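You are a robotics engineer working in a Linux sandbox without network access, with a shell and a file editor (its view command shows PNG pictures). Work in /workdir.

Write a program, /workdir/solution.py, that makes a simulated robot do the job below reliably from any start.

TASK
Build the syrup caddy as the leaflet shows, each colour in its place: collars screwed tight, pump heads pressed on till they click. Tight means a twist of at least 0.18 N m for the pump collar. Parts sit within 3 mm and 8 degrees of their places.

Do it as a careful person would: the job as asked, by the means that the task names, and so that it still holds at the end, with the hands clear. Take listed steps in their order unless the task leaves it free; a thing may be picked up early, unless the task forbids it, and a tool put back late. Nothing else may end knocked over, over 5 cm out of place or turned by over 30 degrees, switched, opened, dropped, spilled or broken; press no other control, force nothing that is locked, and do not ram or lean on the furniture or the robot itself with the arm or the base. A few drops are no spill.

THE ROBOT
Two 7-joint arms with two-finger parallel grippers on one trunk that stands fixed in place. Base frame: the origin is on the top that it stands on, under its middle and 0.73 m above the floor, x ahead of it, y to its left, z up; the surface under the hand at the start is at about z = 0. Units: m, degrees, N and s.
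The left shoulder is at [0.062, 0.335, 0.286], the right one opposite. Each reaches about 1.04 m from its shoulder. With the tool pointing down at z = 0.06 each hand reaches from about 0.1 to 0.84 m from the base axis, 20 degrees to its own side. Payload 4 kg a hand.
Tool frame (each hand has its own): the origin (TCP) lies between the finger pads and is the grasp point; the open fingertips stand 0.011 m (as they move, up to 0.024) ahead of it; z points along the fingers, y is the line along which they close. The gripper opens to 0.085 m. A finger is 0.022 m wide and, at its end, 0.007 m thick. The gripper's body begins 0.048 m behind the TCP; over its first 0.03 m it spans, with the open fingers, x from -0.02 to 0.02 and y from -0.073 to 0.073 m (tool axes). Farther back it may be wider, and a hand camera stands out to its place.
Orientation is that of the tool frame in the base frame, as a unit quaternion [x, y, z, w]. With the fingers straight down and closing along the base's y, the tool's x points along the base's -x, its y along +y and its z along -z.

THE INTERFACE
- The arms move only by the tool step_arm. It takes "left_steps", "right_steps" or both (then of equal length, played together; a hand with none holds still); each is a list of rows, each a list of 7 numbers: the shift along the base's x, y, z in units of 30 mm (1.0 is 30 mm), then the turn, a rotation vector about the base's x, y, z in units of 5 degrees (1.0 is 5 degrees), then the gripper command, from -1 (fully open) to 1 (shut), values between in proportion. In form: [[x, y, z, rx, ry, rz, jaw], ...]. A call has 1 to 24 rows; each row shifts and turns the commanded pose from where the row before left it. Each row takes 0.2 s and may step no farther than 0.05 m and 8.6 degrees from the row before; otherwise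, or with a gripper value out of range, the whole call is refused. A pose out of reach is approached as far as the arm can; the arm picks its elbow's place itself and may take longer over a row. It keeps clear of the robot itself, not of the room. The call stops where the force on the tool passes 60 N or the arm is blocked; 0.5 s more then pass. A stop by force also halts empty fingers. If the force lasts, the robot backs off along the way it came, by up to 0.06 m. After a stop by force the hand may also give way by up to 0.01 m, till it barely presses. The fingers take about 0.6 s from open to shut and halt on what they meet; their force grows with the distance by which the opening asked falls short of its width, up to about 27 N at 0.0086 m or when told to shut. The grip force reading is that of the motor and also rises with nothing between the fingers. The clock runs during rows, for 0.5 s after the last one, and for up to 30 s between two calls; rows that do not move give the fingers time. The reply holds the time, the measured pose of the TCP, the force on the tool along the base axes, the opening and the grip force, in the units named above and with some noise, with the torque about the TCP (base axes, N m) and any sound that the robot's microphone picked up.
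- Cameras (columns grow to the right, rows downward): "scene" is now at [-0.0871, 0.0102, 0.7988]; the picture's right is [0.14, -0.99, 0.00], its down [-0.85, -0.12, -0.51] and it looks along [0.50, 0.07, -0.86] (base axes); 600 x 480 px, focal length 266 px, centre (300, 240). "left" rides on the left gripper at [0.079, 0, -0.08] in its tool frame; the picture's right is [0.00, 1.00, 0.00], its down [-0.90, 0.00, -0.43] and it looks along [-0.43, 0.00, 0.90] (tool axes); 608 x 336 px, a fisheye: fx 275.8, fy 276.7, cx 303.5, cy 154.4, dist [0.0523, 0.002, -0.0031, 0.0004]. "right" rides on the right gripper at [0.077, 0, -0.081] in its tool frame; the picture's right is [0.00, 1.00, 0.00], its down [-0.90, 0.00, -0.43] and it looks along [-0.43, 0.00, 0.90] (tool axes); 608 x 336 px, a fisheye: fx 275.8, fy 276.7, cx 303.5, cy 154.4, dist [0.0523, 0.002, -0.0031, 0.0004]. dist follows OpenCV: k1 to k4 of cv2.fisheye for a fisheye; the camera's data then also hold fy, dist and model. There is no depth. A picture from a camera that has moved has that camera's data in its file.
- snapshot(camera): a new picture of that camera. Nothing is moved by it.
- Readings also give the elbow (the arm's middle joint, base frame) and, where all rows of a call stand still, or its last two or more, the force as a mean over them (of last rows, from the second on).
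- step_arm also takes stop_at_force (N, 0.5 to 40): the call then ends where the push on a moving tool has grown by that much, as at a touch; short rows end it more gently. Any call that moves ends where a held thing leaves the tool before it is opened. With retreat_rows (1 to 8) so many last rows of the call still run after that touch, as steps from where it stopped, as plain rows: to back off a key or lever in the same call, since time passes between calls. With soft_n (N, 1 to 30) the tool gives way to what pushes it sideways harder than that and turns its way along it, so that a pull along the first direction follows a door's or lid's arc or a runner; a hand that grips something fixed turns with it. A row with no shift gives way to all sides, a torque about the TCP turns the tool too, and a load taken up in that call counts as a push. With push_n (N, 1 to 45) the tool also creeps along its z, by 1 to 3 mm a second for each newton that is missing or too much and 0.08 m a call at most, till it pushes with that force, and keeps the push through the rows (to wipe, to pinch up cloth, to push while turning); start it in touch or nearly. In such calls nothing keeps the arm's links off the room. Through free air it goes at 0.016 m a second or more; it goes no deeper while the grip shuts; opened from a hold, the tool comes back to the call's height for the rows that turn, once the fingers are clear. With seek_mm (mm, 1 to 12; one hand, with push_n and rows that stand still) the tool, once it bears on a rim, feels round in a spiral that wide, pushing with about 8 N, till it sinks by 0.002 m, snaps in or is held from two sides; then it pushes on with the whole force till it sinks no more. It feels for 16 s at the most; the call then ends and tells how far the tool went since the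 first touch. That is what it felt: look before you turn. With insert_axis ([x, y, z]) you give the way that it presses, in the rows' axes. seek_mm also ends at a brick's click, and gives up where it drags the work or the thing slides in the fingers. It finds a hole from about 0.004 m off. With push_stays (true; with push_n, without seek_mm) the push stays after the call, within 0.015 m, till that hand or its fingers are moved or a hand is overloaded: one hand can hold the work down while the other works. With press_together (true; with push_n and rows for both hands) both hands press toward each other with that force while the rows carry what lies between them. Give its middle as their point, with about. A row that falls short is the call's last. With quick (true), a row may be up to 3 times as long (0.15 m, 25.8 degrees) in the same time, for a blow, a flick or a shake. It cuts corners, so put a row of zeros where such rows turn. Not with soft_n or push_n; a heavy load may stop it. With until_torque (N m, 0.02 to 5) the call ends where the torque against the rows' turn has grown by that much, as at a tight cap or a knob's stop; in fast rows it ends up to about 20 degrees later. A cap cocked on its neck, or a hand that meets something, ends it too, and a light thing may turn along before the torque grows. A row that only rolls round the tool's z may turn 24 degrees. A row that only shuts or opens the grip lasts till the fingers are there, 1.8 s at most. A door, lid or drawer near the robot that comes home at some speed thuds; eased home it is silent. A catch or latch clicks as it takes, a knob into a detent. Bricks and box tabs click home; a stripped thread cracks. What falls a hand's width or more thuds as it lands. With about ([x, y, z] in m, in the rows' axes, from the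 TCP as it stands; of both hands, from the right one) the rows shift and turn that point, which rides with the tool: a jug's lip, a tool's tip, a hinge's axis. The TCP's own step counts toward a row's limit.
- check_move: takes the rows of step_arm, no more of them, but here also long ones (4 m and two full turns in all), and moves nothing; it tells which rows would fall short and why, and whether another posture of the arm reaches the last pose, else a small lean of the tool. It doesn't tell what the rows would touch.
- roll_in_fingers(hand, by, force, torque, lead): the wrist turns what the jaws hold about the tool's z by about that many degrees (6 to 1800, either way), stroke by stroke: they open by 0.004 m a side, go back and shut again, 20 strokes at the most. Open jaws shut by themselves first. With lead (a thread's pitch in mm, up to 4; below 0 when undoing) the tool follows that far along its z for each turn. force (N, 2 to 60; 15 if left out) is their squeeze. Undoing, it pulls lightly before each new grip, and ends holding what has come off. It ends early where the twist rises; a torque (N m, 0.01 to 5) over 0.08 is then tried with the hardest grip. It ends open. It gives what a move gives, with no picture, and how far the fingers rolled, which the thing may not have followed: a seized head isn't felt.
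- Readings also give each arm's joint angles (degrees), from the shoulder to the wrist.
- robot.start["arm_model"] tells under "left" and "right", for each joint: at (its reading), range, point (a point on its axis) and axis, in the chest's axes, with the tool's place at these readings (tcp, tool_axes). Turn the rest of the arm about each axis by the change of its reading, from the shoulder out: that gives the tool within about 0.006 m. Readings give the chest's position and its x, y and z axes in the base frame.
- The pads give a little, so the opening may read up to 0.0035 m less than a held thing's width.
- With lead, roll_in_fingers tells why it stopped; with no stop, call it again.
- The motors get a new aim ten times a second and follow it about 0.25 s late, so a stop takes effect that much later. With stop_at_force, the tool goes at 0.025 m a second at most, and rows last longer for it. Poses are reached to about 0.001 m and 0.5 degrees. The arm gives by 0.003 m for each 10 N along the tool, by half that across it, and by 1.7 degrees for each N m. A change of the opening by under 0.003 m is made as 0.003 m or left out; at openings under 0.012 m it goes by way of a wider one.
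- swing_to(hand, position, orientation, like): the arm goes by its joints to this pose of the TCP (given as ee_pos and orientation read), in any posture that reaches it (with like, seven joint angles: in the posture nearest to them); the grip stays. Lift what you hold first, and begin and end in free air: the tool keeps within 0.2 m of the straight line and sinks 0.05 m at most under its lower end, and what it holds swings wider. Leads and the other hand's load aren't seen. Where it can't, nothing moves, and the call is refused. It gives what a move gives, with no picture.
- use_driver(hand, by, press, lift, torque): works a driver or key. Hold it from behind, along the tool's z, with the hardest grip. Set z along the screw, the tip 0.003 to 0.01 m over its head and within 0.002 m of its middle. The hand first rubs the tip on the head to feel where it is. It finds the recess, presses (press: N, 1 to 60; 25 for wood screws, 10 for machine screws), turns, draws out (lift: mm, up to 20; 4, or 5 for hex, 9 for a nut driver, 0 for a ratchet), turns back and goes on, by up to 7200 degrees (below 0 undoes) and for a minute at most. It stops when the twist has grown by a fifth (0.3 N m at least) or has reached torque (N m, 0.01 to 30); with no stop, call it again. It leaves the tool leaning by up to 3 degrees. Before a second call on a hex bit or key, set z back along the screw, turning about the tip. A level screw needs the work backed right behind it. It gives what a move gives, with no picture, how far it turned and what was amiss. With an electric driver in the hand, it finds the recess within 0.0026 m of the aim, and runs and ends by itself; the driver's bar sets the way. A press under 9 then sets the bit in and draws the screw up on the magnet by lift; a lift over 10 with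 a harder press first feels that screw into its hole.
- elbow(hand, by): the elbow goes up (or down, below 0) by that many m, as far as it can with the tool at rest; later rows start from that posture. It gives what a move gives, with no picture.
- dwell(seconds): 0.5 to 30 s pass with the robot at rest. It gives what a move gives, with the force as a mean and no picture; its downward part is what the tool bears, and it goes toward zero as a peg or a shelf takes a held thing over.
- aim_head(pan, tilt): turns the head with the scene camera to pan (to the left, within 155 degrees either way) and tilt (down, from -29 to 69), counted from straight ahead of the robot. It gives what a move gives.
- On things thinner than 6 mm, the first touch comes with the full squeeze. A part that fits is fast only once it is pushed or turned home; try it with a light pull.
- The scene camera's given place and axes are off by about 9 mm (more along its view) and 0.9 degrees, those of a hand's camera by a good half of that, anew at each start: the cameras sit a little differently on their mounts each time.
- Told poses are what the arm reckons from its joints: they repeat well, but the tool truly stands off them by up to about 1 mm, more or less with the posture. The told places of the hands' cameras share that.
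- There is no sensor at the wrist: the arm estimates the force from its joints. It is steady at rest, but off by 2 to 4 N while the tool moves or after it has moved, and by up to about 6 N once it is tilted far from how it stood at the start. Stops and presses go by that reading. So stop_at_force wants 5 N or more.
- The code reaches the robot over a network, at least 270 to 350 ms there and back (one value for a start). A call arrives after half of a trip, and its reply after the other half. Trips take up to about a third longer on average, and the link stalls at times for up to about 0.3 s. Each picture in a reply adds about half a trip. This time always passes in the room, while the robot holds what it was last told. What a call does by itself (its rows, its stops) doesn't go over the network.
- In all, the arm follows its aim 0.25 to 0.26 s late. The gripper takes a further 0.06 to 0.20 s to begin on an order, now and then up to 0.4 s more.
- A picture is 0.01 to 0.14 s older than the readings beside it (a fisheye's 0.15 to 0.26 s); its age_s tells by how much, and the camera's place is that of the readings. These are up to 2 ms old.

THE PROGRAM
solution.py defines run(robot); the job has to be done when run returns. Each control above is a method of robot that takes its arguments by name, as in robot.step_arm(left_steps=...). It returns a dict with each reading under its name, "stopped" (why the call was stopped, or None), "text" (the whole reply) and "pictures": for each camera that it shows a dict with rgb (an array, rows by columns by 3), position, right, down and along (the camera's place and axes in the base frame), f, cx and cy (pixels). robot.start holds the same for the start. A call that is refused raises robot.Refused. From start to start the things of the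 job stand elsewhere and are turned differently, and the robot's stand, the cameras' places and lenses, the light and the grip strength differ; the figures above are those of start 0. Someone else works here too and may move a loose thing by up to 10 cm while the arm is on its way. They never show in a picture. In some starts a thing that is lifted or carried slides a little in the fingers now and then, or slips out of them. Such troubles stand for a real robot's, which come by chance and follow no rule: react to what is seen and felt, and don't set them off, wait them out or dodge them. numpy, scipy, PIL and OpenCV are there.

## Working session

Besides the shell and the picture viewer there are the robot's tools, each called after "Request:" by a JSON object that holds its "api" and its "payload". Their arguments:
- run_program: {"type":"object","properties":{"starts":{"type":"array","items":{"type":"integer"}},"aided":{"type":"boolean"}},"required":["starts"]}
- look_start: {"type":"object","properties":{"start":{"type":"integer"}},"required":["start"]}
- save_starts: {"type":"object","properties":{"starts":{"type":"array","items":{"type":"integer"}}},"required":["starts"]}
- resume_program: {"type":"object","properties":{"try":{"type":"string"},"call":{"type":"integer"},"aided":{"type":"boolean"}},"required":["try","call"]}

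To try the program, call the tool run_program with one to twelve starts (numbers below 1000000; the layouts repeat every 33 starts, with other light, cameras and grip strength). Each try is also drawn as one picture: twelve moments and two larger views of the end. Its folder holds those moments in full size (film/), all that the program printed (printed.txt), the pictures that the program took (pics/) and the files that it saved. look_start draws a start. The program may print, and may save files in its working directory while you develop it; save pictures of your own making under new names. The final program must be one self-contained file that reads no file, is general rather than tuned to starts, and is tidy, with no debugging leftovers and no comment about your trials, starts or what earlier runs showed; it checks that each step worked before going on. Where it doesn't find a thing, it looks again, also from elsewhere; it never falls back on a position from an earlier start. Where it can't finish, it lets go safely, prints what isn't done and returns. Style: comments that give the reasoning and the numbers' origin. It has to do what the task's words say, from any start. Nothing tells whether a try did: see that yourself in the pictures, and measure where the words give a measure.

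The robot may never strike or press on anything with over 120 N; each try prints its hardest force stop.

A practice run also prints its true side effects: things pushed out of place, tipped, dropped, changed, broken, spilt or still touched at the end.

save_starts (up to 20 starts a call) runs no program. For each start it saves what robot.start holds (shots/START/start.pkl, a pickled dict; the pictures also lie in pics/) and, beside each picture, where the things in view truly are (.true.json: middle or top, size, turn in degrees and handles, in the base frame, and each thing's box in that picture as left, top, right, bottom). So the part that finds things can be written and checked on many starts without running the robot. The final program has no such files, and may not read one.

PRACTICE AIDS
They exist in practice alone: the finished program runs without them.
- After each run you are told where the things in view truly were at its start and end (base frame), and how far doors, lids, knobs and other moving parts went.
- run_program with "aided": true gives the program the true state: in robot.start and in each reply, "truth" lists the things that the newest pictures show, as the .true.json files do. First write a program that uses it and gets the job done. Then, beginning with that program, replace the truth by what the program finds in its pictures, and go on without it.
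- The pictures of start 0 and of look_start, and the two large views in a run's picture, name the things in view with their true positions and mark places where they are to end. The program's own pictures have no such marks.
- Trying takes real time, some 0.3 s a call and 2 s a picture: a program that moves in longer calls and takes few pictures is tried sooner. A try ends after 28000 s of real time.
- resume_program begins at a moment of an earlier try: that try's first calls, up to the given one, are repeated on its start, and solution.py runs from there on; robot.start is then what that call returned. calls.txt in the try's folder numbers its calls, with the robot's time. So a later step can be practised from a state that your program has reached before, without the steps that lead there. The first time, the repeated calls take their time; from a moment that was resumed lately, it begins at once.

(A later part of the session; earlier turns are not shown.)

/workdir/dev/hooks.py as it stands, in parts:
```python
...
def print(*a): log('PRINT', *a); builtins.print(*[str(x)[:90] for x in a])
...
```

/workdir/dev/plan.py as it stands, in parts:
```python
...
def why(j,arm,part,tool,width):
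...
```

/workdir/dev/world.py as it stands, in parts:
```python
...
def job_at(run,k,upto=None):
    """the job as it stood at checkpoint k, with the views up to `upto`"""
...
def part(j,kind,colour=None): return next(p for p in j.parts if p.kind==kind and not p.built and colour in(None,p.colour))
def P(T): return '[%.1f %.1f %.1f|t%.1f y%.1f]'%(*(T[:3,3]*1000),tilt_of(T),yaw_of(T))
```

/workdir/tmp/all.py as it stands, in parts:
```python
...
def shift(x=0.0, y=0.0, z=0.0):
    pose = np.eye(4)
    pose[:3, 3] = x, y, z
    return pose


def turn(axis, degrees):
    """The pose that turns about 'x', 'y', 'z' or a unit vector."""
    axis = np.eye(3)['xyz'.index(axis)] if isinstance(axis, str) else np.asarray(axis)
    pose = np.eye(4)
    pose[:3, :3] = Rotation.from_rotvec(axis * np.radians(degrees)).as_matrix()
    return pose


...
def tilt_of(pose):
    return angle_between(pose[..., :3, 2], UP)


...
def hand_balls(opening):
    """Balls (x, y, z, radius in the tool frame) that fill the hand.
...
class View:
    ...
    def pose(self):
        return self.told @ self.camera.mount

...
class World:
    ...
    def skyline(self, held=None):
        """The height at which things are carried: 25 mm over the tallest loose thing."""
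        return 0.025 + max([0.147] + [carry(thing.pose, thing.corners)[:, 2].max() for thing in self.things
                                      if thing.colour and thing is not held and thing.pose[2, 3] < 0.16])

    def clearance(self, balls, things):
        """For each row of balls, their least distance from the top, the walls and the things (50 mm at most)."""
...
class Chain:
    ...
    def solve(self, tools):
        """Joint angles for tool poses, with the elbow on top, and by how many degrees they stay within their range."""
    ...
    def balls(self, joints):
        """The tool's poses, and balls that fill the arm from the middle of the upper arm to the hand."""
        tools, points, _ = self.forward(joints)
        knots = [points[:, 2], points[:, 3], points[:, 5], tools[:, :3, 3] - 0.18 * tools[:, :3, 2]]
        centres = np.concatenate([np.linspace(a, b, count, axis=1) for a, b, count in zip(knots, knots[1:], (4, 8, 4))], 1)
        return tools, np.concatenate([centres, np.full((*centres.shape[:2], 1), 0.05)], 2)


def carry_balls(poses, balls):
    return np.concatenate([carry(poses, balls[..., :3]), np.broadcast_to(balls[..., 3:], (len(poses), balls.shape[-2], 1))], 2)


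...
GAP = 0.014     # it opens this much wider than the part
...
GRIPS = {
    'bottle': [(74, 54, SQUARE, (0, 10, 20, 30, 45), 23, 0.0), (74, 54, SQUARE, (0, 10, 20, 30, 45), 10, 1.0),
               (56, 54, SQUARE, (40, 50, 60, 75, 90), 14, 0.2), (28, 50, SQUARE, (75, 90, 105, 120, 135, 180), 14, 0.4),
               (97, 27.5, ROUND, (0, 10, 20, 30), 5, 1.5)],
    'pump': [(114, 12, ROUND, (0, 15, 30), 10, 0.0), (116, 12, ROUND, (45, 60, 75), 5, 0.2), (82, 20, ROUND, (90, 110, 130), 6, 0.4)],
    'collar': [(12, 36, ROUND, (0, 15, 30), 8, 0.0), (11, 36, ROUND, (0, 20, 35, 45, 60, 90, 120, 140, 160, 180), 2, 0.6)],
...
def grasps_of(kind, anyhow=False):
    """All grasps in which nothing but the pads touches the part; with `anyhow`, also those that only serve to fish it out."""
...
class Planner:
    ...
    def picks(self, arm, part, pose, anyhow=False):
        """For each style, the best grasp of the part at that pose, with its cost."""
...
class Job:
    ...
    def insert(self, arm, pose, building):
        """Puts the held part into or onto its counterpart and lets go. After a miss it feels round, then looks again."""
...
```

View /workdir/runs/020_start146/film.png

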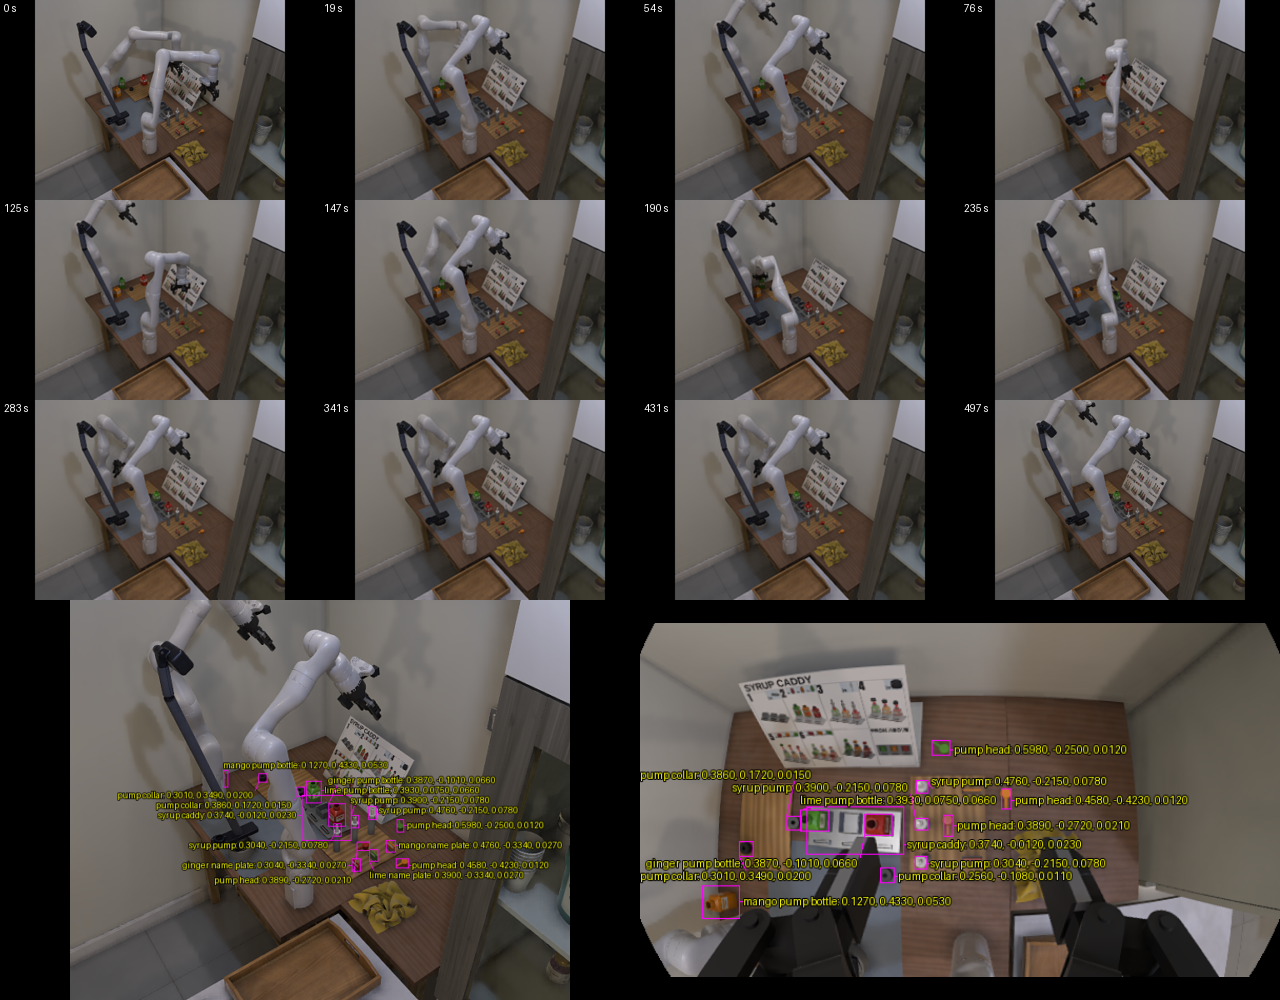

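```bash
cd /workdir && cat dev/world.py | cut -c1-220; cat dev/plan.py | cut -c1-220; cat src/p5_arm.py
```

```text
"""rebuild the world of a run's survey offline"""
from off import *
import contextlib
class _R:
    class Refused(Exception): pass
def job_of(run,learn=True):
    D=load(run); n=int(run.split('start')[1]); r=_R(); r.start=pickle.load(open('/workdir/shots/%d/start.pkl'%(n%33),'rb'))
    j=Job(r); w=j.world; w.views=D['V'][:18]; D['T']={x['name']+str(i):x for i,x in enumerate(ALLT[n%33])} if n%33 in ALLT else None
    if learn:
        f=f'/workdir/tmp/sp_{run}.pkl'
        if os.path.exists(f): sp=pickle.load(open(f,'rb'))
        else:
            sp=[]
            for vs in (w.views[:9],w.views[9:18]):
                keep=vs[0].camera.mount; vs[0].camera.mount=Camera().mount; sp.append(calibrate(vs))
            sp=(np.concatenate(sp),[w.views[0].camera.mount,w.views[9].camera.mount]); pickle.dump(sp,open(f,'wb'))
        w.views[0].camera.mount,w.views[9].camera.mount=sp[1]
        j.survey=lambda arm:arm.name; j.find_missing=lambda:None
        old=M.calibrate; M.calibrate=lambda name:sp[0] if name=='left' else np.zeros((0,3))
        try: j.learn_room()
        finally: M.calibrate=old
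    return j,D
def job_at(run,k,upto=None):
    """the job as it stood at checkpoint k, with the views up to `upto`"""
    D=load(run); n=int(run.split('start')[1]); r=_R(); r.start=pickle.load(open('/workdir/shots/%d/start.pkl'%(n%33),'rb'))
    j=Job(r); c=D['cks'][k]; w=j.world; w.things[:]=[]; parts={}
    for kind,colour,pose,shape,seat,built,fast,sure,since,i in c['things']:
        if shape:
            prisms=[Prism.__new__(Prism) for _ in shape]
            for p,d in zip(prisms,shape): p.__dict__=d
        t=Thing(kind,colour,pose,prisms if shape else None,seat,built,fast,sure,since); w.things.append(t)
        if i>=0: parts[i]=t
        if kind in('caddy','leaflet'): setattr(w,kind,t)
    j.parts=[parts[i] for i in sorted(parts)]; w.walls,w.order,w.floor,w.bumps=c['walls'],c['order'],D['floor'],D['bumps']
    j.arms[0].readings.update(c['readings']); w.views=D['V'][:upto or c['n']]
    return j,D
def part(j,kind,colour=None): return next(p for p in j.parts if p.kind==kind and not p.built and colour in(None,p.colour))
def P(T): return '[%.1f %.1f %.1f|t%.1f y%.1f]'%(*(T[:3,3]*1000),tilt_of(T),yaw_of(T))
"""offline planner test: python3 dev/plan.py layouts..."""
import sys; sys.path.insert(0,'/workdir/dev')
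from off import *
def job_of(n):
    class R: start=pickle.load(open(f'/workdir/shots/{n%33}/start.pkl','rb'))
    j=Job(R()); w=j.world; f=f'/workdir/tmp/w{n}.pkl'
    if not os.path.exists(f):
        if n in RUNS: V,sp=views_of(n)
        else:
            V=load(sorted(os.path.basename(os.path.dirname(d)) for d in glob.glob(f'/workdir/runs/*_start{n}/dump.pkl'))[-1])['V'][:18]
            for v in V: v.camera.mount=shift()
            sp=np.concatenate([calibrate(V[:9]),calibrate(V[9:])])
        w.views=V; it=iter([sp,sp[:0]]); old=M.calibrate; M.calibrate=lambda v:next(it); j.survey=lambda a:None; j.find_missing=lambda:None
        j.learn_room(); M.calibrate=old
        pickle.dump(dict(things=[(t.kind,t.colour,t.pose,None if t.kind in SHAPES else t.shape,t.seat,j.parts.index(t) if t in j.parts else -1) for t in w.things],walls=w.walls,floor=w.floor,bumps=w.bumps),open(f,'wb'))
    D=pickle.load(open(f,'rb')); w.walls,w.floor,w.bumps=D['walls'],D['floor'],D['bumps']; w.things[:]=[]; P={}
    for k,c,p,s,seat,i in D['things']:
        t=Thing(k,c,p,s,seat,sure=True); w.things.append(t)
        if i>=0: P[i]=t
        if k=='caddy': w.caddy=t
    j.parts=[P[i] for i in sorted(P)]
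    for a in j.arms: a.readings[a.name+'_joint angles']=np.degrees(a.chain.solve(a.park[None])[0][0])
    return j
def play(j,part,out):
    pl=j.planner
    for _ in range(3):
        arm,g,way,target=pl.to_pick(part)
        c=pl.rate(arm,part,(part.pose@g.pose)[None],np.array([g.width]))[0]
        out.append('%s%d/%d(%.1f)'%(arm.name[0],g.style[0],(g.style[1]+180)%360-180,c))
        if way=='pass':
            arm.grasp=g.pose; pl.meeting(arm,target); arm,g=arm.other,target; arm.held,arm.grasp,arm.width=part,g.pose,g.width; part.pose=shift(.36,0,.36)
            out.append('PASS')
            try: way,target=pl.to_go_on(arm)
            finally: arm.held=None
        c=pl.rate(arm,part,(target@g.pose)[None],np.array([g.width]))[0]
        part.pose=target; out.append(('>%.1f' if way=='build' else way[0].upper()+'%.1f,')%c)
        if way=='build': return
    out.append('LOOP')
if __name__=='__main__':
  for n in map(int,sys.argv[1:]):
    j=job_of(n); line=[]; t0=time.time()
    Q=[j.parts[k+i] for k in range(0,15,3) for i in(2,0,1)]; again=set()
    while Q:
        part=Q.pop(0); out=[]
        try: play(j,part,out)
        except Trouble as e:
            k=sum(p.kind==part.kind for p in Q)
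            if k and part not in again: again.add(part); Q.insert(k,part); continue
            out.append('FAIL%s'%(part.pose[:3,3]*1000).round()); part.pose=j.world.caddy.pose@part.seat
        s=''.join(out)
        if part.kind=='plate' and '-p' in os.environ.get('O','') or any(k in s for k in('FAIL','PASS','S','C','LOOP')) or max(map(float,__import__('re').findall(r'\d+\.\d',s)))>2.5: line.append(part.colour[0]+part.kind[:
    print(n,' '.join(line),'%.0fs'%(time.time()-t0),flush=True)
def why(j,arm,part,tool,width):
    w=j.world; out=[]; shut,opened=hand_balls(width),hand_balls(width+GAP)
    below=(part.corners[:,2].max() if part.kind in('bottle','pump') else .03)
    for back,up,balls in [(0,0,opened),(1,0,opened),(1,1,opened),(0,.4,shut),(0,1,shut)]:
        p=(tool@shift(z=-back*BACK))[None]; lift=(w.skyline(part)+(0.02 if back else below-.01)-p[:,2,3]).clip(0); p=moved(p,np.outer(up*lift,UP))
        q,room=arm.chain.solve(p); B=np.concatenate([carry_balls(p,balls),arm.chain.balls(q)[1]],1)
        g=[(w.clearance(B,[])[0],'room')]+[(w.clearance(B,[t])[0]+1e-6,t.kind) for t in w.things+arm.other.parked if t is not part]
        out.append('%s r%.0f %s%.0f'%(np.degrees(q[0]).round().astype(int).tolist() if (back,up) in((0,0),(1,1)) else '',room[0],min(g)[1],min(g)[0]*1000))
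    return ' |'.join(out).replace(', ',',')


# ---------------------------------------------------------------------------------------- the arms

MIDDLE = np.array([0.36, 0, 0.36])      # in the air between the arms, where both are at ease


class Chain:
    """An arm's kinematics, in radians. Its joints turn about z and y by turns when it points straight up."""

    def __init__(self, model, chest):
        self.at = np.radians(model['at'])
        self.limits = np.radians(model['range']).T
        self.points, self.axes = carry(chest, np.array(model['point'])), unit(np.array(model['axis']) @ chest[:3, :3].T)
        tool = shift(*model['tcp'])
        tool[:3, :3] = Rotation.from_matrix(np.transpose(model['tool_axes'])).as_matrix()
        self.tool = chest @ tool
        (self.raised,), (points,), (axes,) = self.forward(np.zeros((1, 7)))
        self.shoulder, self.signs = points[1], np.rint(axes.sum(1))
        self.lengths = np.diff(np.r_[points[1::2, 2], self.raised[2, 3]])      # upper arm, forearm, wrist to TCP

    def forward(self, joints):
        """For rows of joint angles: the tool's poses, and a point on each joint's axis with that axis."""
        pose, points, axes = np.tile(np.eye(4), (len(joints), 1, 1)), [], []
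        for point, axis, angles in zip(self.points, self.axes, (joints - self.at).T):
            points.append(pose[:, :3, :3] @ point + pose[:, :3, 3])
            axes.append(pose[:, :3, :3] @ axis)
            pose[:, :3, :3] = pose[:, :3, :3] @ Rotation.from_rotvec(angles[:, None] * axis).as_matrix()
            pose[:, :3, 3] = points[-1] - pose[:, :3, :3] @ point
        return pose @ self.tool, np.stack(points, 1), np.stack(axes, 1)

    def solve(self, tools):
        """Joint angles for tool poses, with the elbow on top, and by how many degrees they stay within their range."""
        upper, fore, hand = self.lengths
        x, y, z = (tools[:, :3, 3] - hand * tools[:, :3, 2] - self.shoulder).T
        bend = np.arccos(np.clip((x * x + y * y + z * z - upper ** 2 - fore ** 2) / (2 * upper * fore), -1, 1))
        pan, lift = np.arctan2(y, x), np.arctan2(np.hypot(x, y), z) - np.arctan2(fore * np.sin(bend), upper + fore * np.cos(bend))
        forearm = Rotation.from_euler('ZY', np.c_[pan, lift + bend]).as_matrix()
        wrist = np.swapaxes(forearm, 1, 2) @ tools[:, :3, :3] @ self.raised[:3, :3].T
        way = np.where(wrist[:, 0, 2] < -0.4 * np.abs(wrist[:, 1, 2]), -1, 1)   # keeps the forearm's roll small
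        joints = self.signs * np.c_[pan, lift, 0 * pan, bend, np.arctan2(way * wrist[:, 1, 2], way * wrist[:, 0, 2]),
                                    way * np.arccos(wrist[:, 2, 2].clip(-1, 1)), np.arctan2(way * wrist[:, 2, 1], -way * wrist[:, 2, 0])]
        for _ in range(4):      # the links' small sideways offsets are left to Newton's method
            reached, points, axes = self.forward(joints)
            error = np.c_[tools[:, :3, 3] - reached[:, :3, 3],
                          cross(reached[:, :3, :3].swapaxes(1, 2), tools[:, :3, :3].swapaxes(1, 2)).sum(1) / 2]
            rates = np.concatenate([cross(axes, reached[:, None, :3, 3] - points), axes], 2)
            rates[:, 2] = 0
            joints = joints + (rates @ np.linalg.solve(rates.swapaxes(1, 2) @ rates + 1e-5 * np.eye(6), error[..., None]))[..., 0]
        # The robot shifts its elbow when a joint nears an end; a straight wrist or elbow makes it swing too.
        room = np.c_[joints - self.limits[0], self.limits[1] - joints, np.abs(joints[:, [3, 5]]) - 0.15].min(1)
        return joints, np.where(norm(error) < MM, np.degrees(room), -90)

    def balls(self, joints):
        """The tool's poses, and balls that fill the arm from the middle of the upper arm to the hand."""
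        tools, points, _ = self.forward(joints)
        knots = [points[:, 2], points[:, 3], points[:, 5], tools[:, :3, 3] - 0.18 * tools[:, :3, 2]]
        centres = np.concatenate([np.linspace(a, b, count, axis=1) for a, b, count in zip(knots, knots[1:], (4, 8, 4))], 1)
        return tools, np.concatenate([centres, np.full((*centres.shape[:2], 1), 0.05)], 2)


def carry_balls(poses, balls):
    return np.concatenate([carry(poses, balls[..., :3]), np.broadcast_to(balls[..., 3:], (len(poses), balls.shape[-2], 1))], 2)


def rod(start, end, width):
    """An obstacle in the shape of a round bar; the width is in mm."""
    return Thing('robot', pose=shift(*start) @ inverse(resting(end - start)),
                 shape=[Prism(-width / 2, norm(end - start) / MM + width / 2, width)])


class Arm:
    """One arm with its hand and camera, and the calls that move it."""

    def __init__(self, name, robot, readings, world):
        self.name, self.robot, self.readings, self.world = name, robot, readings, world
        chest = shift(*readings['chest position'])
        chest[:3, :3] = np.transpose(readings['chest axes'])
        self.chain = Chain(readings['arm_model'][name], chest)
        self.side = np.sign(self.chain.shoulder[1])
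        self.park = tool_pose(0.35, 0.31 * self.side, 0.66, 180, -35)      # so high that the other arm can work under it
        self.parked = self.outline(self.chain.solve(self.park[None])[0][0])
        self.camera = Camera()
        self.other = None
        self.random = np.random.default_rng(0)
        self.jaw = -1.0
        self.held = self.grasp = self.width = None      # the part in the hand, the tool's pose in its frame, its width
        self.mishaps = 0                                # how often something went wrong with this grasp

    @property
    def tool(self):
        pose = shift(*self.readings[f'{self.name}_ee_pos'])
        pose[:3, :3] = Rotation.from_quat(self.readings[f'{self.name}_orientation']).as_matrix()
        return pose

    @property
    def joints(self):
        return np.radians(self.readings[f'{self.name}_joint angles'])

    @property
    def opening(self):
        return self.readings[f'{self.name}_grip_width']

    def outline(self, joints):
        """The arm and hand in a posture, as obstacles for the other arm."""
        (tool,), (points,), _ = self.chain.forward(joints[None])
        hand = Thing('robot', pose=tool, shape=[Prism(-90, 24, 44, 150), Prism(-180, -75, 160, 100, x=20)])
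        knots = [points[1], points[3], points[5], tool[:3, 3] - 0.18 * tool[:3, 2]]
        return [rod(a, b, 105) for a, b in zip(knots, knots[1:])] + [hand]

    def load(self):
        """Balls in the tool's frame that stand for the hand and for what it holds."""
        balls = hand_balls(self.opening)
        if self.held is None:
            return balls
        corners = carry(inverse(self.grasp), self.held.corners[::3])
        return np.r_[balls, np.c_[corners, np.full(len(corners), 2 * MM)]]

    def call(self, control, **arguments):
        """Runs a control and keeps its readings. Raises if the part in the hand got lost meanwhile."""
        try:
            reply = getattr(self.robot, control)(**arguments)
        except self.robot.Refused as refusal:
            raise Barred(f'{control} was refused: {refusal}') from None
        self.readings.update(reply)
        if self.held is not None:
            part = self.held
            part.pose = self.tool @ inverse(self.grasp)
            if self.opening < 0.15 * self.width or 'left the' in (reply['stopped'] or ''):
                self.held, part.sure, part.since = None, False, len(self.world.views)
                part.pose = moved(part.pose, -carry(part.pose, part.corners)[:, 2].min() * UP)      # it has fallen
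                raise Trouble(f'the {part} slipped out of the fingers')
            if self.opening < self.width - 5 * MM:
                self.width = self.opening
                raise Trouble(f'the {part} slid to a narrower place in the fingers')
        return reply

    def rows(self, target, step):
        start = self.tool
        move = target[:3, 3] - start[:3, 3]
        spin = Rotation.from_matrix(target[:3, :3] @ start[:3, :3].T).as_rotvec(degrees=True)
        count = int(max(norm(move) / step, norm(spin) / 6)) + 1
        return [np.r_[move / count / 0.03, spin / count / 5, self.jaw].tolist()] * count

    def line(self, target, step=0.04, **options):
        """Moves the tool in a straight line, `step` a row. Returns the last reply."""
        rows = self.rows(target, step)
        for first in range(0, len(rows), 24):
            reply = self.call('step_arm', **{f'{self.name}_steps': rows[first:first + 24]}, **options)
            if reply['stopped']:
                break
        return reply

    def go(self, target, within=0.5 * MM, **options):
        """A straight move that has to arrive. Rows count from the last aim, so a second try takes out what is left."""
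        for _ in range(3):
            if norm(target[:3, 3] - self.tool[:3, 3]) < within and np.abs(target - self.tool).max() < max(0.006, 5 * within):
                return
            stopped = self.line(target, **options)['stopped']
            if stopped:
                raise Trouble(f'the {self.name} hand was stopped: {stopped}')
        if norm(target[:3, 3] - self.tool[:3, 3]) > within + 2 * MM:
            raise Barred(f"the {self.name} hand doesn't get to its place")

    def grip(self, opening):
        self.jaw = float(np.clip(1 - 2 * opening / 0.085, -1, 1))
        self.call('step_arm', **{f'{self.name}_steps': [[0, 0, 0, 0, 0, 0, self.jaw]]})

    def make_ready(self, opening):
        """Sets the fingers for the next grasp. Before they narrow, they are lifted from whatever they let go."""
        if opening < self.opening - 2 * MM:
            self.rise()
        self.grip(opening)

    def feel_in(self, force, spiral):
        """Feels in a spiral so many mm wide for the hole that the held part has missed, and pushes it in."""
        return self.call('step_arm', **{f'{self.name}_steps': [[0, 0, 0, 0, 0, 0, self.jaw]] * 2},
                         push_n=force, seek_mm=spiral, insert_axis=[0, 0, -1])

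    def swing(self, joints):
        (tool,), _, _ = self.chain.forward(joints[None])
        stopped = self.call('swing_to', hand=self.name, position=tool[:3, 3].tolist(), like=np.degrees(joints).tolist(),
                            orientation=Rotation.from_matrix(tool[:3, :3]).as_quat().tolist())['stopped']
        if stopped:
            raise Trouble(f'the {self.name} arm was stopped: {stopped}')

    def sweep(self, start, end, obstacles):
        """How far the arm and its load keep from everything along a swing; nothing where the tool would sag."""
        joints = np.linspace(start, end, int(np.degrees(np.abs(end - start).max()) / 3) + 3)
        tools, links = self.chain.balls(joints)
        sag = min(tools[0, 2, 3], tools[-1, 2, 3]) - tools[:, 2, 3].min()
        gaps = self.world.clearance(np.concatenate([links, carry_balls(tools, self.load())], 1), obstacles)
        return gaps if sag < 0.04 else gaps - 1

    def travel(self, target):
        """Swings the tool to a pose in free air, by way of another posture if the direct way is barred.

        The way keeps 20 mm from everything, 10 mm if there is no other, or at least nearly as far as its two ends are.
        """
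        (end,), (room,) = self.chain.solve(target[None])
        if room < 0 or self.world.clearance(self.chain.balls(end[None])[1], [])[0] < 0:
            raise Barred(f"the {self.name} arm can't reach there")
        if np.degrees(np.abs(end - self.joints).max()) < 1:
            return
        obstacles = [thing for thing in self.world.things if thing is not self.held] + self.other.outline(self.other.joints)
        refusals = 0
        for margin, spread in itertools.product((0.02, 0.01), np.r_[0, np.linspace(0.1, 0.8, 200)]):
            legs = [end]
            if spread:
                via = (self.joints + end) / 2 + spread * self.random.normal(size=7) * (1, 0.7, 0, 0.7, 0.3, 0.5, 1)
                legs.insert(0, via.clip(self.chain.limits[0] + 0.1, self.chain.limits[1] - 0.1))
                (tool,), _, _ = self.chain.forward(legs[0][None])
                if (self.raised(tool) - tool)[2, 3] > 5 * MM:       # down there, a lost part may be in the way
                    continue
            gaps = np.concatenate([self.sweep(a, b, obstacles) for a, b in zip([self.joints] + legs, legs)])
            if gaps.min() > max(-0.5, min(margin, gaps[0] - 2 * MM, gaps[-1] - 2 * MM)):
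                try:
                    for joints in legs:
                        self.swing(joints)
                    return
                except Barred:
                    refusals += 1
                    if refusals > 4:
                        raise
        raise Barred(f'no free way for the {self.name} arm')

    def raised(self, tools, balls=None):
        """The tool's poses lifted till the hand and its load pass over all that stands on the top."""
        balls = carry_balls(tools.reshape(-1, 4, 4), self.load() if balls is None else balls)
        lift = (self.world.skyline(self.held) - (balls[..., 2] - balls[..., 3]).min(1)).clip(0)
        return moved(tools, np.outer(lift, UP).reshape(tools.shape[:-2] + (3,)))

    def rise(self, step=0.04):
        """Lifts the hand over everything. Where the robot's own body bars the way, it also moves toward the middle."""
        try:
            self.go(self.raised(self.tool), within=10 * MM, step=step)
        except Barred:
            aside = 0.05 * unit((MIDDLE - self.tool[:3, 3]) * (1, 1, 0))
            self.go(moved(self.raised(self.tool), aside), within=10 * MM, step=0.006, stop_at_force=12)

    def rest(self):
        if np.abs(self.tool - self.park).max() > 0.03:
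            self.rise()
            self.travel(self.park)

    def look(self):
        """Takes a picture. A fisheye's picture is up to 0.26 s old, less than the pause that ends each move."""
        picture = self.robot.snapshot(camera=self.name)['pictures'][self.name]
        view = View(len(self.world.views), picture, self.camera, self.tool, self.opening)
        self.world.views.append(view)
        return view
```

```bash
cd /workdir && W=170 sh dev/L 020_start146 150 330 'fit|snapshot' | cut -c1-170 | head -70
```

```text
151 48 st l {9} [441.7 355.1 246.9|t179.5 y3.6] F [-1.0, -0.5, -1.8] w 0.0532 
151 search ginger bottle v20 [440.7 355.2 174.6|t0.5 y3.6] -> [440.4 355.3 172.7|t0.6 y3.2] share 0.64
151 = measure_held (left) -> v20 [440.8 355.1 174.6|t0.5 y3.5] ERR[ 0.1 -0.3  2.6] true t0 y94.0 inhand [-0.3 0.1 72.3|t179.6 y0.0]
151 = to_go_on (left) -> (build [386.9 -100.0 12.9|t0.3 y-2.2]) 
151 > insert (left [386.9 -100.0 12.9|t0.3 y-2.2] True)
156 50 sw l [386.6 -99.8 246.4|t179.5 y-2.4] F [-2.3, 0.3, -1.1] w 0.0532 
161 51 st l {20, sf: 12} [386.9 -99.9 132.3|t179.6 y-1.9] F [-0.4, -0.2, -0.4] w 0.0532 
161 search ginger bottle v21 [386.8 -100.4 60.0|t0.3 y-2.0] -> [386.3 -99.5 58.9|t0.9 y-2.0] share 0.66
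161 = measure_held (left) -> v21 [386.4 -99.9 59.9|t0.3 y-1.7] ERR[0.1 0.1 0.9] true t1 y88.0 inhand [-0.7 -0.4 72.4|t179.6 y-0.3]
161 = measure_seat (ginger bottle v21) -> [387.2 -100.6 12.9|t0.3 y-92.1] caddy [374.6 -12.1 -0.3|t0.3 y-92.1] ERR[ 0.5 -0.  -0.8] true t0 y-92.0
164 53 st l {2, sf: 12} [387.9 -100.1 123.2|t179.6 y-2.4] F [-0.9, 0.4, -0.6] w 0.0532 
168 54 st l {17, sf: 15} [387.9 -100.4 87.1|t179.4 y-2.3] F [-2.0, 1.9, 6.9] w 0.0532 
168 = lower (left [387.2 -100.6 12.9|t0.3 y-2.1] 0.032 15) -> None high 1.8
170 55 st l {1} [387.8 -100.2 87.1|t179.5 y-2.3] F [-1.0, 0.6, -0.2] w 0.0676 
171 56 st l {4} [388.2 -99.9 132.7|t179.4 y-2.3] F [-0.9, -0.5, -2.5] w 0.0676 
171 = measure_seat (ginger bottle v22) -> [387.2 -100.7 12.9|t0.3 y-92.0] caddy [374.4 -12.2 -0.3|t0.3 y-92.0] ERR[ 0.3 -0.2 -0.8] true t0 y-92.0
171 = check (ginger bottle v22) -> None [387.3 -100.4 12.6|t0.9 y-2.3] ERR[-0.6  0.3 -0.4] true t0 y88.0
171 CK 1 call 57
171 > build_in (lime bottle)
171 = to_pick (lime bottle) -> (right G(0, 330, 0)) 
174 58 st r {1} [349.7 -309.7 659.6|t145.1 y0.0] F [1.1, -0.2, -0.4] w 0.068 
175 59 st l {2} [387.8 -99.7 191.5|t179.4 y-2.3] F [-2.4, 0.8, -0.2] w 0.0676 
178 60 sw l [349.4 309.9 660.5|t144.9 y0.4] F [1.2, -0.5, -0.5] w 0.0676 
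178 61 sw r [349.7 -309.7 659.6|t145.1 y0.0] F [1.2, -0.2, -0.2] w 0.068 
182 62 sw r [500.6 58.7 500.4|t148.4 y36.5] F [0.3, 0.2, -0.7] w 0.0684 
185 63 sw r [246.1 422.0 192.6|t150.1 y58.8] F [-1.2, -0.7, -0.2] w 0.0684 
189 65 st r {13, sf: 12} [246.6 422.0 116.0|t150.1 y58.8] F [0.7, 0.0, -1.0] w 0.068 
189 = confirm (lime bottle v24) -> True [257.2 441.2 1.6|t0.5 y58.6] ERR[-2.   0.8  1.6] true t0 y149.0
194 67 st r {1} [243.6 420.5 115.8|t149.2 y58.6] F [0.8, 0.1, -1.0] w 0.068 
198 68 st r {13, sf: 9} [258.4 440.9 72.6|t149.8 y58.6] F [0.0, 0.0, -0.4] w 0.068 
199 69 st r {1, sf: 9} [257.7 441.4 73.7|t149.3 y59.0] F [0.3, 0.1, -1.1] w 0.0684 
200 70 st r {1, sf: 9} [257.3 442.0 72.7|t149.8 y58.6] F [1.0, 0.4, -1.0] w 0.068 
202 71 st r {1} [257.5 442.2 73.4|t149.7 y58.6] F [0.7, 0.5, -0.6] w 0.0532 
204 72 st r {9} [257.5 442.0 246.8|t149.7 y58.6] F [0.4, 0.1, -1.8] w 0.0532 
204 search lime bottle v25 [256.5 441.2 175.0|t0.5 y58.8] -> [254.4 439.6 174.2|t2.1 y58.6] share 0.58
204 = measure_held (right) -> v25 [255.9 441.4 174.9|t0.7 y57.9] ERR[-1.5  0.4  1.9] true t0 y149.0 inhand [-37.5 -0.6 61.4|t149.4 y1.0]
204 = to_go_on (right) -> (build [393.4 75.1 12.8|t0.3 y-2.0]) 
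204 > insert (right [393.4 75.1 12.8|t0.3 y-2.0] True)
209 74 sw r [394.0 74.8 245.9|t149.1 y-0.7] F [-0.7, -0.1, -0.4] w 0.0532 
215 75 st r {20, sf: 12} [394.5 75.1 131.9|t149.1 y-1.0] F [-0.7, 0.7, -1.4] w 0.0532 
215 search lime bottle v26 [393.8 75.1 60.0|t0.3 y-2.2] -> [393.3 75.6 59.3|t0.9 y-1.7] share 0.59
215 = measure_held (right) -> v26 [393.3 74.7 59.5|t0.6 y-1.8] ERR[-1.2  0.8  0.5] true t1 y89.0 inhand [-38.1 -0.2 61.5|t149.8 y0.5]
215 = measure_seat (lime bottle v26) -> [391.2 75.1 12.8|t0.3 y-91.9] caddy [372.4 -12.3 -0.3|t0.3 y-91.9] ERR[-1.7 -0.3 -0.8] true t0 y-92.0
217 77 st r {2, sf: 12} [392.4 75.8 123.0|t149.5 y-1.3] F [-0.1, -0.1, -0.8] w 0.0532 
221 78 st r {17, sf: 15} [393.3 75.7 86.2|t149.3 y-1.5] F [1.7, 1.0, 7.7] w 0.0532 
221 = lower (right [391.2 75.1 12.8|t0.3 y-1.9] 0.032 15) -> None high 1.1
223 79 st r {1} [393.2 75.5 86.0|t149.3 y-1.5] F [0.9, 0.9, 0.4] w 0.0676 
225 80 st r {4} [367.0 76.4 125.4|t149.6 y-1.3] F [0.8, -0.7, 0.1] w 0.0676 
225 = measure_seat (lime bottle v27) -> [392.8 75.2 12.7|t0.3 y-92.3] caddy [373.3 -12.1 -0.3|t0.3 y-92.3] ERR[-0.8 -0.  -0.8] true t0 y-92.0
225 = check (lime bottle v27) -> None [392.1 75.4 13.1|t0.3 y-1.7] ERR[-0.9  0.2  0.1] true t0 y88.0
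225 CK 2 call 81
225 > build_in (mango bottle)
225 = to_pick (mango bottle) -> (left G(2, 40, 0)) 
235 82 st l {1} [350.2 310.3 660.1|t145.0 y0.3] F [0.8, -0.5, -0.5] w 0.0676 
236 83 st r {2} [366.6 75.8 193.0|t149.7 y-1.4] F [-1.1, -0.1, -0.4] w 0.0676 
242 84 sw r [350.5 -309.9 660.0|t145.1 y-0.2] F [0.7, 0.5, -1.2] w 0.0676 
245 85 sw l [192.5 361.7 192.6|t140.2 y15.1] F [-2.1, -0.1, -0.3] w 0.0676 
250 87 st l {16, sf: 12} [192.2 361.1 99.5|t139.8 y14.7] F [-2.6, -0.6, 1.1] w 0.0676 
250 = confirm (mango bottle v29) -> False [157.7 352.1 1.0|t0.2 y15.0] ERR[ 30.6 -80.8   1. ] true t0 y-86.0
250 > find (mango bottle)
250 > look_at ([0.1576 0.3522 0.04  ])
253 89 st l {3} [192.0 361.7 192.3|t140.2 y14.6] F [-3.0, -0.3, -1.6] w 0.0676 
256 90 sw l [193.1 291.0 192.1|t149.8 y-60.1] F [-1.4, -0.6, -0.4] w 0.0676 
266 92 sw l [170.2 281.1 192.5|t159.9 y99.7] F [-1.1, 0.4, -0.2] w 0.0676 
272 94 sw l [228.0 265.5 200.9|t172.1 y35.3] F [-0.8, 1.3, 0.4] w 0.0676 
277 95 sw l [176.9 344.9 191.6|t165.2 y-19.8] F [-1.6, 0.0, -0.5] w 0.0676 
277 = recognise (mango bottle True [0.1576 0.3522 0.054 ]) -> 0.236 [121.6 437.3 -0.3|t0.1 y48.7] ERR[-5.4  4.2 -0.3] true t0 y-86.0
277 > look_at ([0.1216 0.4372 0.04  ])
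282 97 sw l [188.1 413.7 192.5|t150.0 y-19.7] F [-1.9, -0.8, -0.2] w 0.0676 
288 99 sw l [293.8 300.1 239.5|t167.9 y32.3] F [-1.5, -0.9, 0.2] w 0.0676 
```

```bash
cd /workdir && W=170 sh dev/L 020_start146 278 345 'fit|snapshot| s[wt] ' | cut -c1-170 | head -20; cat > tmp/b.py <<'EOF'
import sys; sys.path.insert(0,'/workdir/dev')
from world import *
from plan import why
j,D=job_at('020_start146',3); p=part(j,'bottle','mango'); print(P(p.pose), j.world.walls, j.world.skyline(p))
for a in j.arms: a.readings[a.name+'_joint angles']=np.degrees(a.chain.solve(a.park[None])[0][0])
print(np.degrees(j.arms[0].chain.limits).round())
for arm in j.arms:
    G=grasps_of('bottle'); T=p.pose@np.array([g.pose for g in G]); q,room=arm.chain.solve(T)
    out=[]
    for g,t,r in zip(G,T,room):
        if r>0 and 180-tilt_of(t)<80:
            B=np.concatenate([carry_balls(t[None],hand_balls(g.width+GAP)),arm.chain.balls(arm.chain.solve(t[None])[0])[1]],1)
            c=j.world.clearance(B,[x for x in j.world.things if x is not p]+arm.other.parked)[0]
            out.append((c,g,t))
    out.sort(key=lambda o:-o[0]); print(arm.name,len(out))
    for c,g,t in out[:7]: print(g.style,'%.0f'%(c*1000),P(t),why(j,arm,p,t,g.width))
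EOF
OMP_NUM_THREADS=1 python3 tmp/b.py
```

```text
282 97 sw l [188.1 413.7 192.5|t150.0 y-19.7] F [-1.9, -0.8, -0.2] w 0.0676 
288 99 sw l [293.8 300.1 239.5|t167.9 y32.3] F [-1.5, -0.9, 0.2] w 0.0676 
294 100 sw l [189.2 412.9 191.9|t160.0 y160.0] F [-1.3, -1.5, 0.1] w 0.0676 
296 102 sw l [176.1 390.9 191.9|t159.9 y139.9] F [-0.6, 0.2, 0.1] w 0.0676 
296 = recognise (mango bottle True [0.1576 0.3522 0.054 ]) -> 0.6594 [127.2 433.4 2.2|t0.5 y4.0] ERR[0.6 0.6 2.2] true t0 y-86.0
296 ! to_pick (mango bottle) no way was found to get the mango bottle to its place
296 ! build_in (mango bottle) no way was found to get the mango bottle to its place
296 PRINT Trying again: no way was found to get the mango bottle to its place.
296 CK 3 call 103
296 > build_in (mango bottle)
296 > find (mango bottle)
296 > look_at ([0.1276 0.4336 0.04  ])
305 104 sw l [208.3 390.9 212.6|t160.9 y54.0] F [-2.4, -0.3, -0.8] w 0.0676 
310 105 sw l [181.9 388.0 192.3|t149.8 y-39.5] F [-1.4, 0.0, -0.4] w 0.0676 
313 107 sw l [193.7 409.9 192.6|t150.0 y-19.8] F [-2.2, -1.4, -0.4] w 0.0676 
318 109 sw l [263.4 382.1 230.9|t165.9 y50.0] F [-3.4, -0.4, 0.6] w 0.0676 
324 110 sw l [181.9 387.3 191.8|t159.9 y139.8] F [-0.7, 0.2, 0.6] w 0.0676 
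324 = recognise (mango bottle True [0.1276 0.4336 0.0552]) -> 0.6788 [127.1 433.4 2.0|t0.6 y94.1] ERR[0.6 0.7 2. ] true t0 y-86.0
324 ! to_pick (mango bottle) no way was found to get the mango bottle to its place
324 ! build_in (mango bottle) no way was found to get the mango bottle to its place
[127.2 433.4 2.2|t0.5 y4.0] (np.float64(0.7599999999999997), np.float64(0.500000000000001)) 0.17227586515864246
[[-175. -126. -175.    2. -175. -117. -175.]
 [ 175.  126.  175.  145.  175.  117.  175.]]
left 34
(4, 340, 0) -10 [134.5 434.3 117.0|t159.6 y-176.1] [-32,13,0,144,14,42,-164] r1 room-10 | r8 room-11 |[-30,1,0,134,10,63,-160] r11 room-11 | r7 room-10 | r19 room-10
(4, 20, 0) -10 [134.5 434.3 117.0|t159.6 y3.9] [-32,13,0,144,14,42,16] r1 room-10 | r8 room-11 |[-30,1,0,134,10,63,20] r11 room-11 | r7 room-10 | r19 room-10
(0, 330, 0) -11 [126.4 433.6 74.0|t149.6 y-176.1] [-28,29,0,142,19,38,-174] r1 room-11 | r5 room-13 |[-26,10,0,130,11,69,-165] r10 room-13 | r7 room-10 | r15 room-10
(0, 30, 0) -11 [126.4 433.6 74.0|t149.6 y3.9] [-28,29,0,142,19,38,6] r3 room-11 | r9 room-13 |[-26,10,0,130,11,69,15] r15 room-13 | r7 room-10 | r20 room-10
(1, 30, 0) -12 [133.0 434.1 85.2|t149.6 y3.9] [-27,27,0,141,17,42,7] r4 room-12 | r11 room-14 |[-25,11,0,129,11,69,15] r16 room-14 | r9 room-11 | r21 room-11
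(1, 330, 0) -12 [133.0 434.1 85.2|t149.6 y-176.1] [-27,27,0,141,17,42,-173] r2 room-12 | r6 room-14 |[-25,11,0,129,11,69,-165] r10 room-14 | r9 room-11 | r14 room-11
(0, 45, 0) -12 [125.9 433.6 74.4|t134.6 y3.8] [-23,41,0,133,17,51,3] r12 room-12 | r19 room-15 |[-21,24,0,123,12,78,10] r22 room-15 | r14 room-11 | r23 room-11
right 28
(4, 350, 0) -20 [128.3 430.6 117.9|t170.2 y94.0] [84,71,0,19,-2,80,10] r10 room-20 | r7 room-12 |[84,73,0,1,-2,97,10] r-8 room-12 | r-90 room-20 | r-90 room-20
(1, 350, 0) -22 [127.9 432.0 86.5|t170.2 y94.0] [84,72,0,23,-2,76,10] r14 room-22 | r13 room-13 |[84,72,0,3,-2,95,10] r-90 room-13 | r-9 room-22 | r-90 room-22
(0, 350, 0) -24 [127.7 434.2 73.7|t170.2 y94.0] [84,73,0,22,-2,75,10] r14 room-24 | r14 room-15 |[84,73,0,0,-2,97,10] r-90 room-15 | r-7 room-24 | r-90 room-24
(4, 340, 0) -25 [128.5 427.4 117.1|t160.2 y93.9] [83,58,0,50,-5,53,13] r41 robot-25 | r43 robot-26 |[83,52,0,49,-5,60,13] r40 robot-24 | r35 robot-18 | r20 robot-3
(0, 45, 0) -25 [127.6 435.5 74.4|t135.2 y-86.4] [81,55,0,83,-102,10,-69] r1 robot-25 | r2 robot-42 |[80,40,0,88,-52,13,-119] r4 robot-42 | r3 robot-28 | r16 robot-25
(0, 315, 0) -25 [127.6 435.5 74.4|t135.2 y93.6] [81,55,0,83,-102,10,111] r1 robot-25 | r2 robot-42 |[80,40,0,88,-52,13,61] r4 robot-42 | r3 robot-28 | r16 robot-25
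(2, 40, 0) -26 [127.9 429.5 63.2|t140.2 y-86.3] [81,55,0,80,-56,10,-115] r2 robot-26 | r2 robot-43 |[81,41,0,83,-27,20,-144] r11 robot-43 | r9 robot-28 | r18 robot-23
```

```bash
cd /workdir && grep -n "def clearance" -A22 src/p4_world.py; cat > tmp/map.py <<'EOF'
import sys; sys.path.insert(0,'/workdir/dev')
from world import *
kind=sys.argv[1]; side=int(sys.argv[2]); extra=eval(sys.argv[3]) if len(sys.argv)>3 else []
M.GRIPS[kind]+=extra
j,D=job_at('020_start146',3); p=part(j,kind); w=j.world
w.things[:]=[t for t in w.things if t is p or t.kind in('robot','leaflet','caddy')]; w.floor=w.floor*0; w.bumps=w.bumps[:0] if hasattr(w.bumps,'shape') else w.bumps
for a in j.arms: a.readings[a.name+'_joint angles']=np.degrees(a.chain.solve(a.park[None])[0][0])
j.planner.bold=True; rng=np.random.default_rng(1)
ys=np.arange(0.46,0.19,-0.03)*side
print('x\\y ',' '.join('%5.2f'%y for y in ys))
for x in (0.06,0.09,0.12,0.15,0.18,0.21,0.25):
    row=[]
    for y in ys:
        s=''
        if np.hypot(x-.062,abs(y)-.335)<0.085: row.append('     '); continue
        for yaw in (4,30,60):
            p.pose=shift(x,y,0.001)@turn('z',yaw*(3 if kind=='head' else 1))
            s+='.' if any(j.planner.picks(a,p,p.pose) for a in j.arms[::side]) else 'a' if any(j.planner.picks(a,p,p.pose,True) for a in j.arms) else 'X'
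        row.append('%5s'%s)
    print('%.2f'%x,' '.join(row),flush=True)
EOF
export OMP_NUM_THREADS=1; (python3 tmp/map.py bottle 1 > tmp/o0 2>&1 & python3 tmp/map.py bottle 1 "[(97, 27.5, ROUND, (45, 60, 75), 5, 2.0)]" > tmp/o1 2>&1; wait); cat tmp/o0 tmp/o1
```

```text
164:    def clearance(self, balls, things):
165-        """For each row of balls, their least distance from the top, the walls and the things (50 mm at most)."""
166-        centres, radii = balls[..., :3], balls[..., 3]
167-        gaps = centres[..., 2] - self.floor_at(centres, self.bumps) + 2 * MM      # heights are known best
168-        for axis, wall in enumerate(self.walls):
169-            gaps = np.minimum(gaps, wall - 6 * MM - centres[..., axis])     # a wall is found to about a map cell
170-        gaps = np.minimum(gaps, centres[..., 1] - RIGHT_END)
171-        low, high = centres.min((0, 1)), centres.max((0, 1))
172-        for thing in things:
173-            if norm(thing.centre - thing.centre.clip(low, high)) < thing.reach + 0.1:
174-                near = norm(centres - thing.centre) < thing.reach + radii + 0.05
175-                gaps[near] = np.minimum(gaps[near], thing.distance(centres[near]))
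176-        return (gaps - radii).min(-1).clip(None, 0.05)
177-
178-    def best_views(self, thing, centre, views, count):
179-        """The views that show most of the thing there, the near ones first."""
180-        screens = self.screens(thing)
181-        probes = centre + 0.4 * thing.reach * np.r_[np.eye(3)[:2], -np.eye(3)[:2], [UP * 0.5, UP * 0.1]]
182-        worth = [np.mean(view.read(view.clear, view.project(probes)) * ~screens.hide(probes, view.eye)) / norm(centre - view.eye)
183-                 for view in views]
184-        return [views[k] for k in np.argsort(worth)[::-1][:count] if worth[k] > 0.3 * max(worth)]
185-
186-    def find_caddy(self, caddy, views):
x\y   0.46  0.43  0.40  0.37  0.34  0.31  0.28  0.25  0.22  0.19
Traceback (most recent call last):
  File "/workdir/tmp/map.py", line 18, in <module>
    s+='.' if any(j.planner.picks(a,p,p.pose) for a in j.arms[::side]) else 'a' if any(j.planner.picks(a,p,p.pose,True) for a in j.arms) else 'X'
              ~~~^^^^^^^^^^^^^^^^^^^^^^^^^^^^^^^^^^^^^^^^^^^^^^^^^^^^^
  File "/workdir/tmp/map.py", line 18, in <genexpr>
    s+='.' if any(j.planner.picks(a,p,p.pose) for a in j.arms[::side]) else 'a' if any(j.planner.picks(a,p,p.pose,True) for a in j.arms) else 'X'
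                  ~~~~~~~~~~~~~~~^^^^^^^^^^^^
  File "/workdir/tmp/all.py", line 1429, in picks
    costs = self.rate(arm, part, pose @ np.array([grasp.pose for grasp in grasps]), np.array([grasp.width for grasp in grasps]))
  File "/workdir/tmp/all.py", line 1418, in rate
    gaps[rows] = np.minimum(gaps[rows], self.world.clearance(everything, obstacles))
                                        ~~~~~~~~~~~~~~~~~~~~^^^^^^^^^^^^^^^^^^^^^^^
  File "/workdir/tmp/all.py", line 843, in clearance
    gaps = centres[..., 2] - self.floor_at(centres, self.bumps) + 2 * MM      # heights are known best
                             ~~~~~~~~~~~~~^^^^^^^^^^^^^^^^^^^^^
  File "/workdir/tmp/all.py", line 826, in floor_at
    return (self.floor if heights is None else heights)[i, j]
           ~~~~~~~~~~~~~~~~~~~~~~~~~~~~~~~~~~~~~~~~~~~~^^^^^^
IndexError: index 7 is out of bounds for axis 0 with size 0
x\y   0.46  0.43  0.40  0.37  0.34  0.31  0.28  0.25  0.22  0.19
Traceback (most recent call last):
  File "/workdir/tmp/map.py", line 18, in <module>
    s+='.' if any(j.planner.picks(a,p,p.pose) for a in j.arms[::side]) else 'a' if any(j.planner.picks(a,p,p.pose,True) for a in j.arms) else 'X'
              ~~~^^^^^^^^^^^^^^^^^^^^^^^^^^^^^^^^^^^^^^^^^^^^^^^^^^^^^
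  File "/workdir/tmp/map.py", line 18, in <genexpr>
    s+='.' if any(j.planner.picks(a,p,p.pose) for a in j.arms[::side]) else 'a' if any(j.planner.picks(a,p,p.pose,True) for a in j.arms) else 'X'
                  ~~~~~~~~~~~~~~~^^^^^^^^^^^^
  File "/workdir/tmp/all.py", line 1429, in picks
    costs = self.rate(arm, part, pose @ np.array([grasp.pose for grasp in grasps]), np.array([grasp.width for grasp in grasps]))
  File "/workdir/tmp/all.py", line 1418, in rate
    gaps[rows] = np.minimum(gaps[rows], self.world.clearance(everything, obstacles))
                                        ~~~~~~~~~~~~~~~~~~~~^^^^^^^^^^^^^^^^^^^^^^^
  File "/workdir/tmp/all.py", line 843, in clearance
    gaps = centres[..., 2] - self.floor_at(centres, self.bumps) + 2 * MM      # heights are known best
                             ~~~~~~~~~~~~~^^^^^^^^^^^^^^^^^^^^^
  File "/workdir/tmp/all.py", line 826, in floor_at
    return (self.floor if heights is None else heights)[i, j]
           ~~~~~~~~~~~~~~~~~~~~~~~~~~~~~~~~~~~~~~~~~~~~^^^^^^
IndexError: index 7 is out of bounds for axis 0 with size 0
```

```bash
cd /workdir && sed -i 's/w.bumps=w.bumps\[:0\] if.*$/w.bumps=w.bumps*0/' tmp/map.py; export OMP_NUM_THREADS=1; (python3 tmp/map.py bottle 1 > tmp/o0 2>&1 & python3 tmp/map.py bottle 1 "[(97, 27.5, ROUND, (45, 60, 75), 5, 2.0)]" > tmp/o1 2>&1; wait); tail -n 9 tmp/o0 tmp/o1
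```

```text
==> tmp/o0 <==
x\y   0.46  0.43  0.40  0.37  0.34  0.31  0.28  0.25  0.22  0.19
0.06   XXX   aXX                                 a.a   ...   ...
0.09   XXa   XXa                                 ...   ...   ...
0.12   XXa   XX.   .Xa                           ...   ...   ...
0.15   X.a   X..   .a.   ...   ...   ...   ...   ...   ...   ...
0.18   ..a   ...   ...   ...   ...   ...   ...   ...   ...   ...
0.21   ..a   ...   ...   ...   ...   ...   ...   ...   ...   ...
0.25   ...   ...   ...   ...   ...   ...   ...   ...   ...   ...

==> tmp/o1 <==
x\y   0.46  0.43  0.40  0.37  0.34  0.31  0.28  0.25  0.22  0.19
0.06   XXX   aXX                                 a.a   ...   ...
0.09   XXa   XXa                                 ...   ...   ...
0.12   XXa   XX.   .Xa                           ...   ...   ...
0.15   X.a   X..   .a.   ...   ...   ...   ...   ...   ...   ...
0.18   ..a   ...   ...   ...   ...   ...   ...   ...   ...   ...
0.21   ..a   ...   ...   ...   ...   ...   ...   ...   ...   ...
0.25   ...   ...   ...   ...   ...   ...   ...   ...   ...   ...
```

```bash
cd /workdir && export OMP_NUM_THREADS=1; (python3 tmp/map.py bottle 1 "[(101, 27.5, ROUND, (40, 50, 60, 75), 5, 2.0)]" > tmp/o0 2>&1 & python3 tmp/map.py collar 1  > tmp/o1 2>&1; wait); tail -n 9 tmp/o0 tmp/o1; python3 - <<'EOF'
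import sys; sys.path.insert(0,'/workdir/dev')
from world import *
for h,b in ((99,5),(100,5),(101,5),(101,7),(102,7)):
    M.GRIPS['bottle']=[(h, 27.5, (0,45), (40, 50, 60, 75,90), b, 2.0)]; grasps_of.cache_clear(); print(h,b,sorted({g.style[1:] for g in grasps_of('bottle') if g.style[1]<180}))
EOF
```

```text
==> tmp/o0 <==
x\y   0.46  0.43  0.40  0.37  0.34  0.31  0.28  0.25  0.22  0.19
0.06   XXX   .XX                                 ...   ...   ...
0.09   XX.   XXa                                 ...   ...   ...
0.12   ...   ...   ...                           ...   ...   ...
0.15   ...   ...   ...   ...   ...   ...   ...   ...   ...   ...
0.18   ...   ...   ...   ...   ...   ...   ...   ...   ...   ...
0.21   ...   ...   ...   ...   ...   ...   ...   ...   ...   ...
0.25   ...   ...   ...   ...   ...   ...   ...   ...   ...   ...

==> tmp/o1 <==
x\y   0.46  0.43  0.40  0.37  0.34  0.31  0.28  0.25  0.22  0.19
0.06   XXX   XXX                                 ...   ...   ...
0.09   X..   ...                                 ...   ...   ...
0.12   ...   ...   ...                           ...   ...   ...
0.15   ...   ...   ...   ...   ...   ...   ...   ...   ...   ...
0.18   ...   ...   ...   ...   ...   ...   ...   ...   ...   ...
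0.21   ...   ...   ...   ...   ...   ...   ...   ...   ...   ...
0.25   ...   ...   ...   ...   ...   ...   ...   ...   ...   ...
99 5 []
100 5 [(40, 0)]
101 5 [(40, 0), (40, 45), (50, 0), (60, 0)]
101 7 [(40, 0)]
102 7 [(40, 0), (50, 0), (60, 0), (90, 0)]
```

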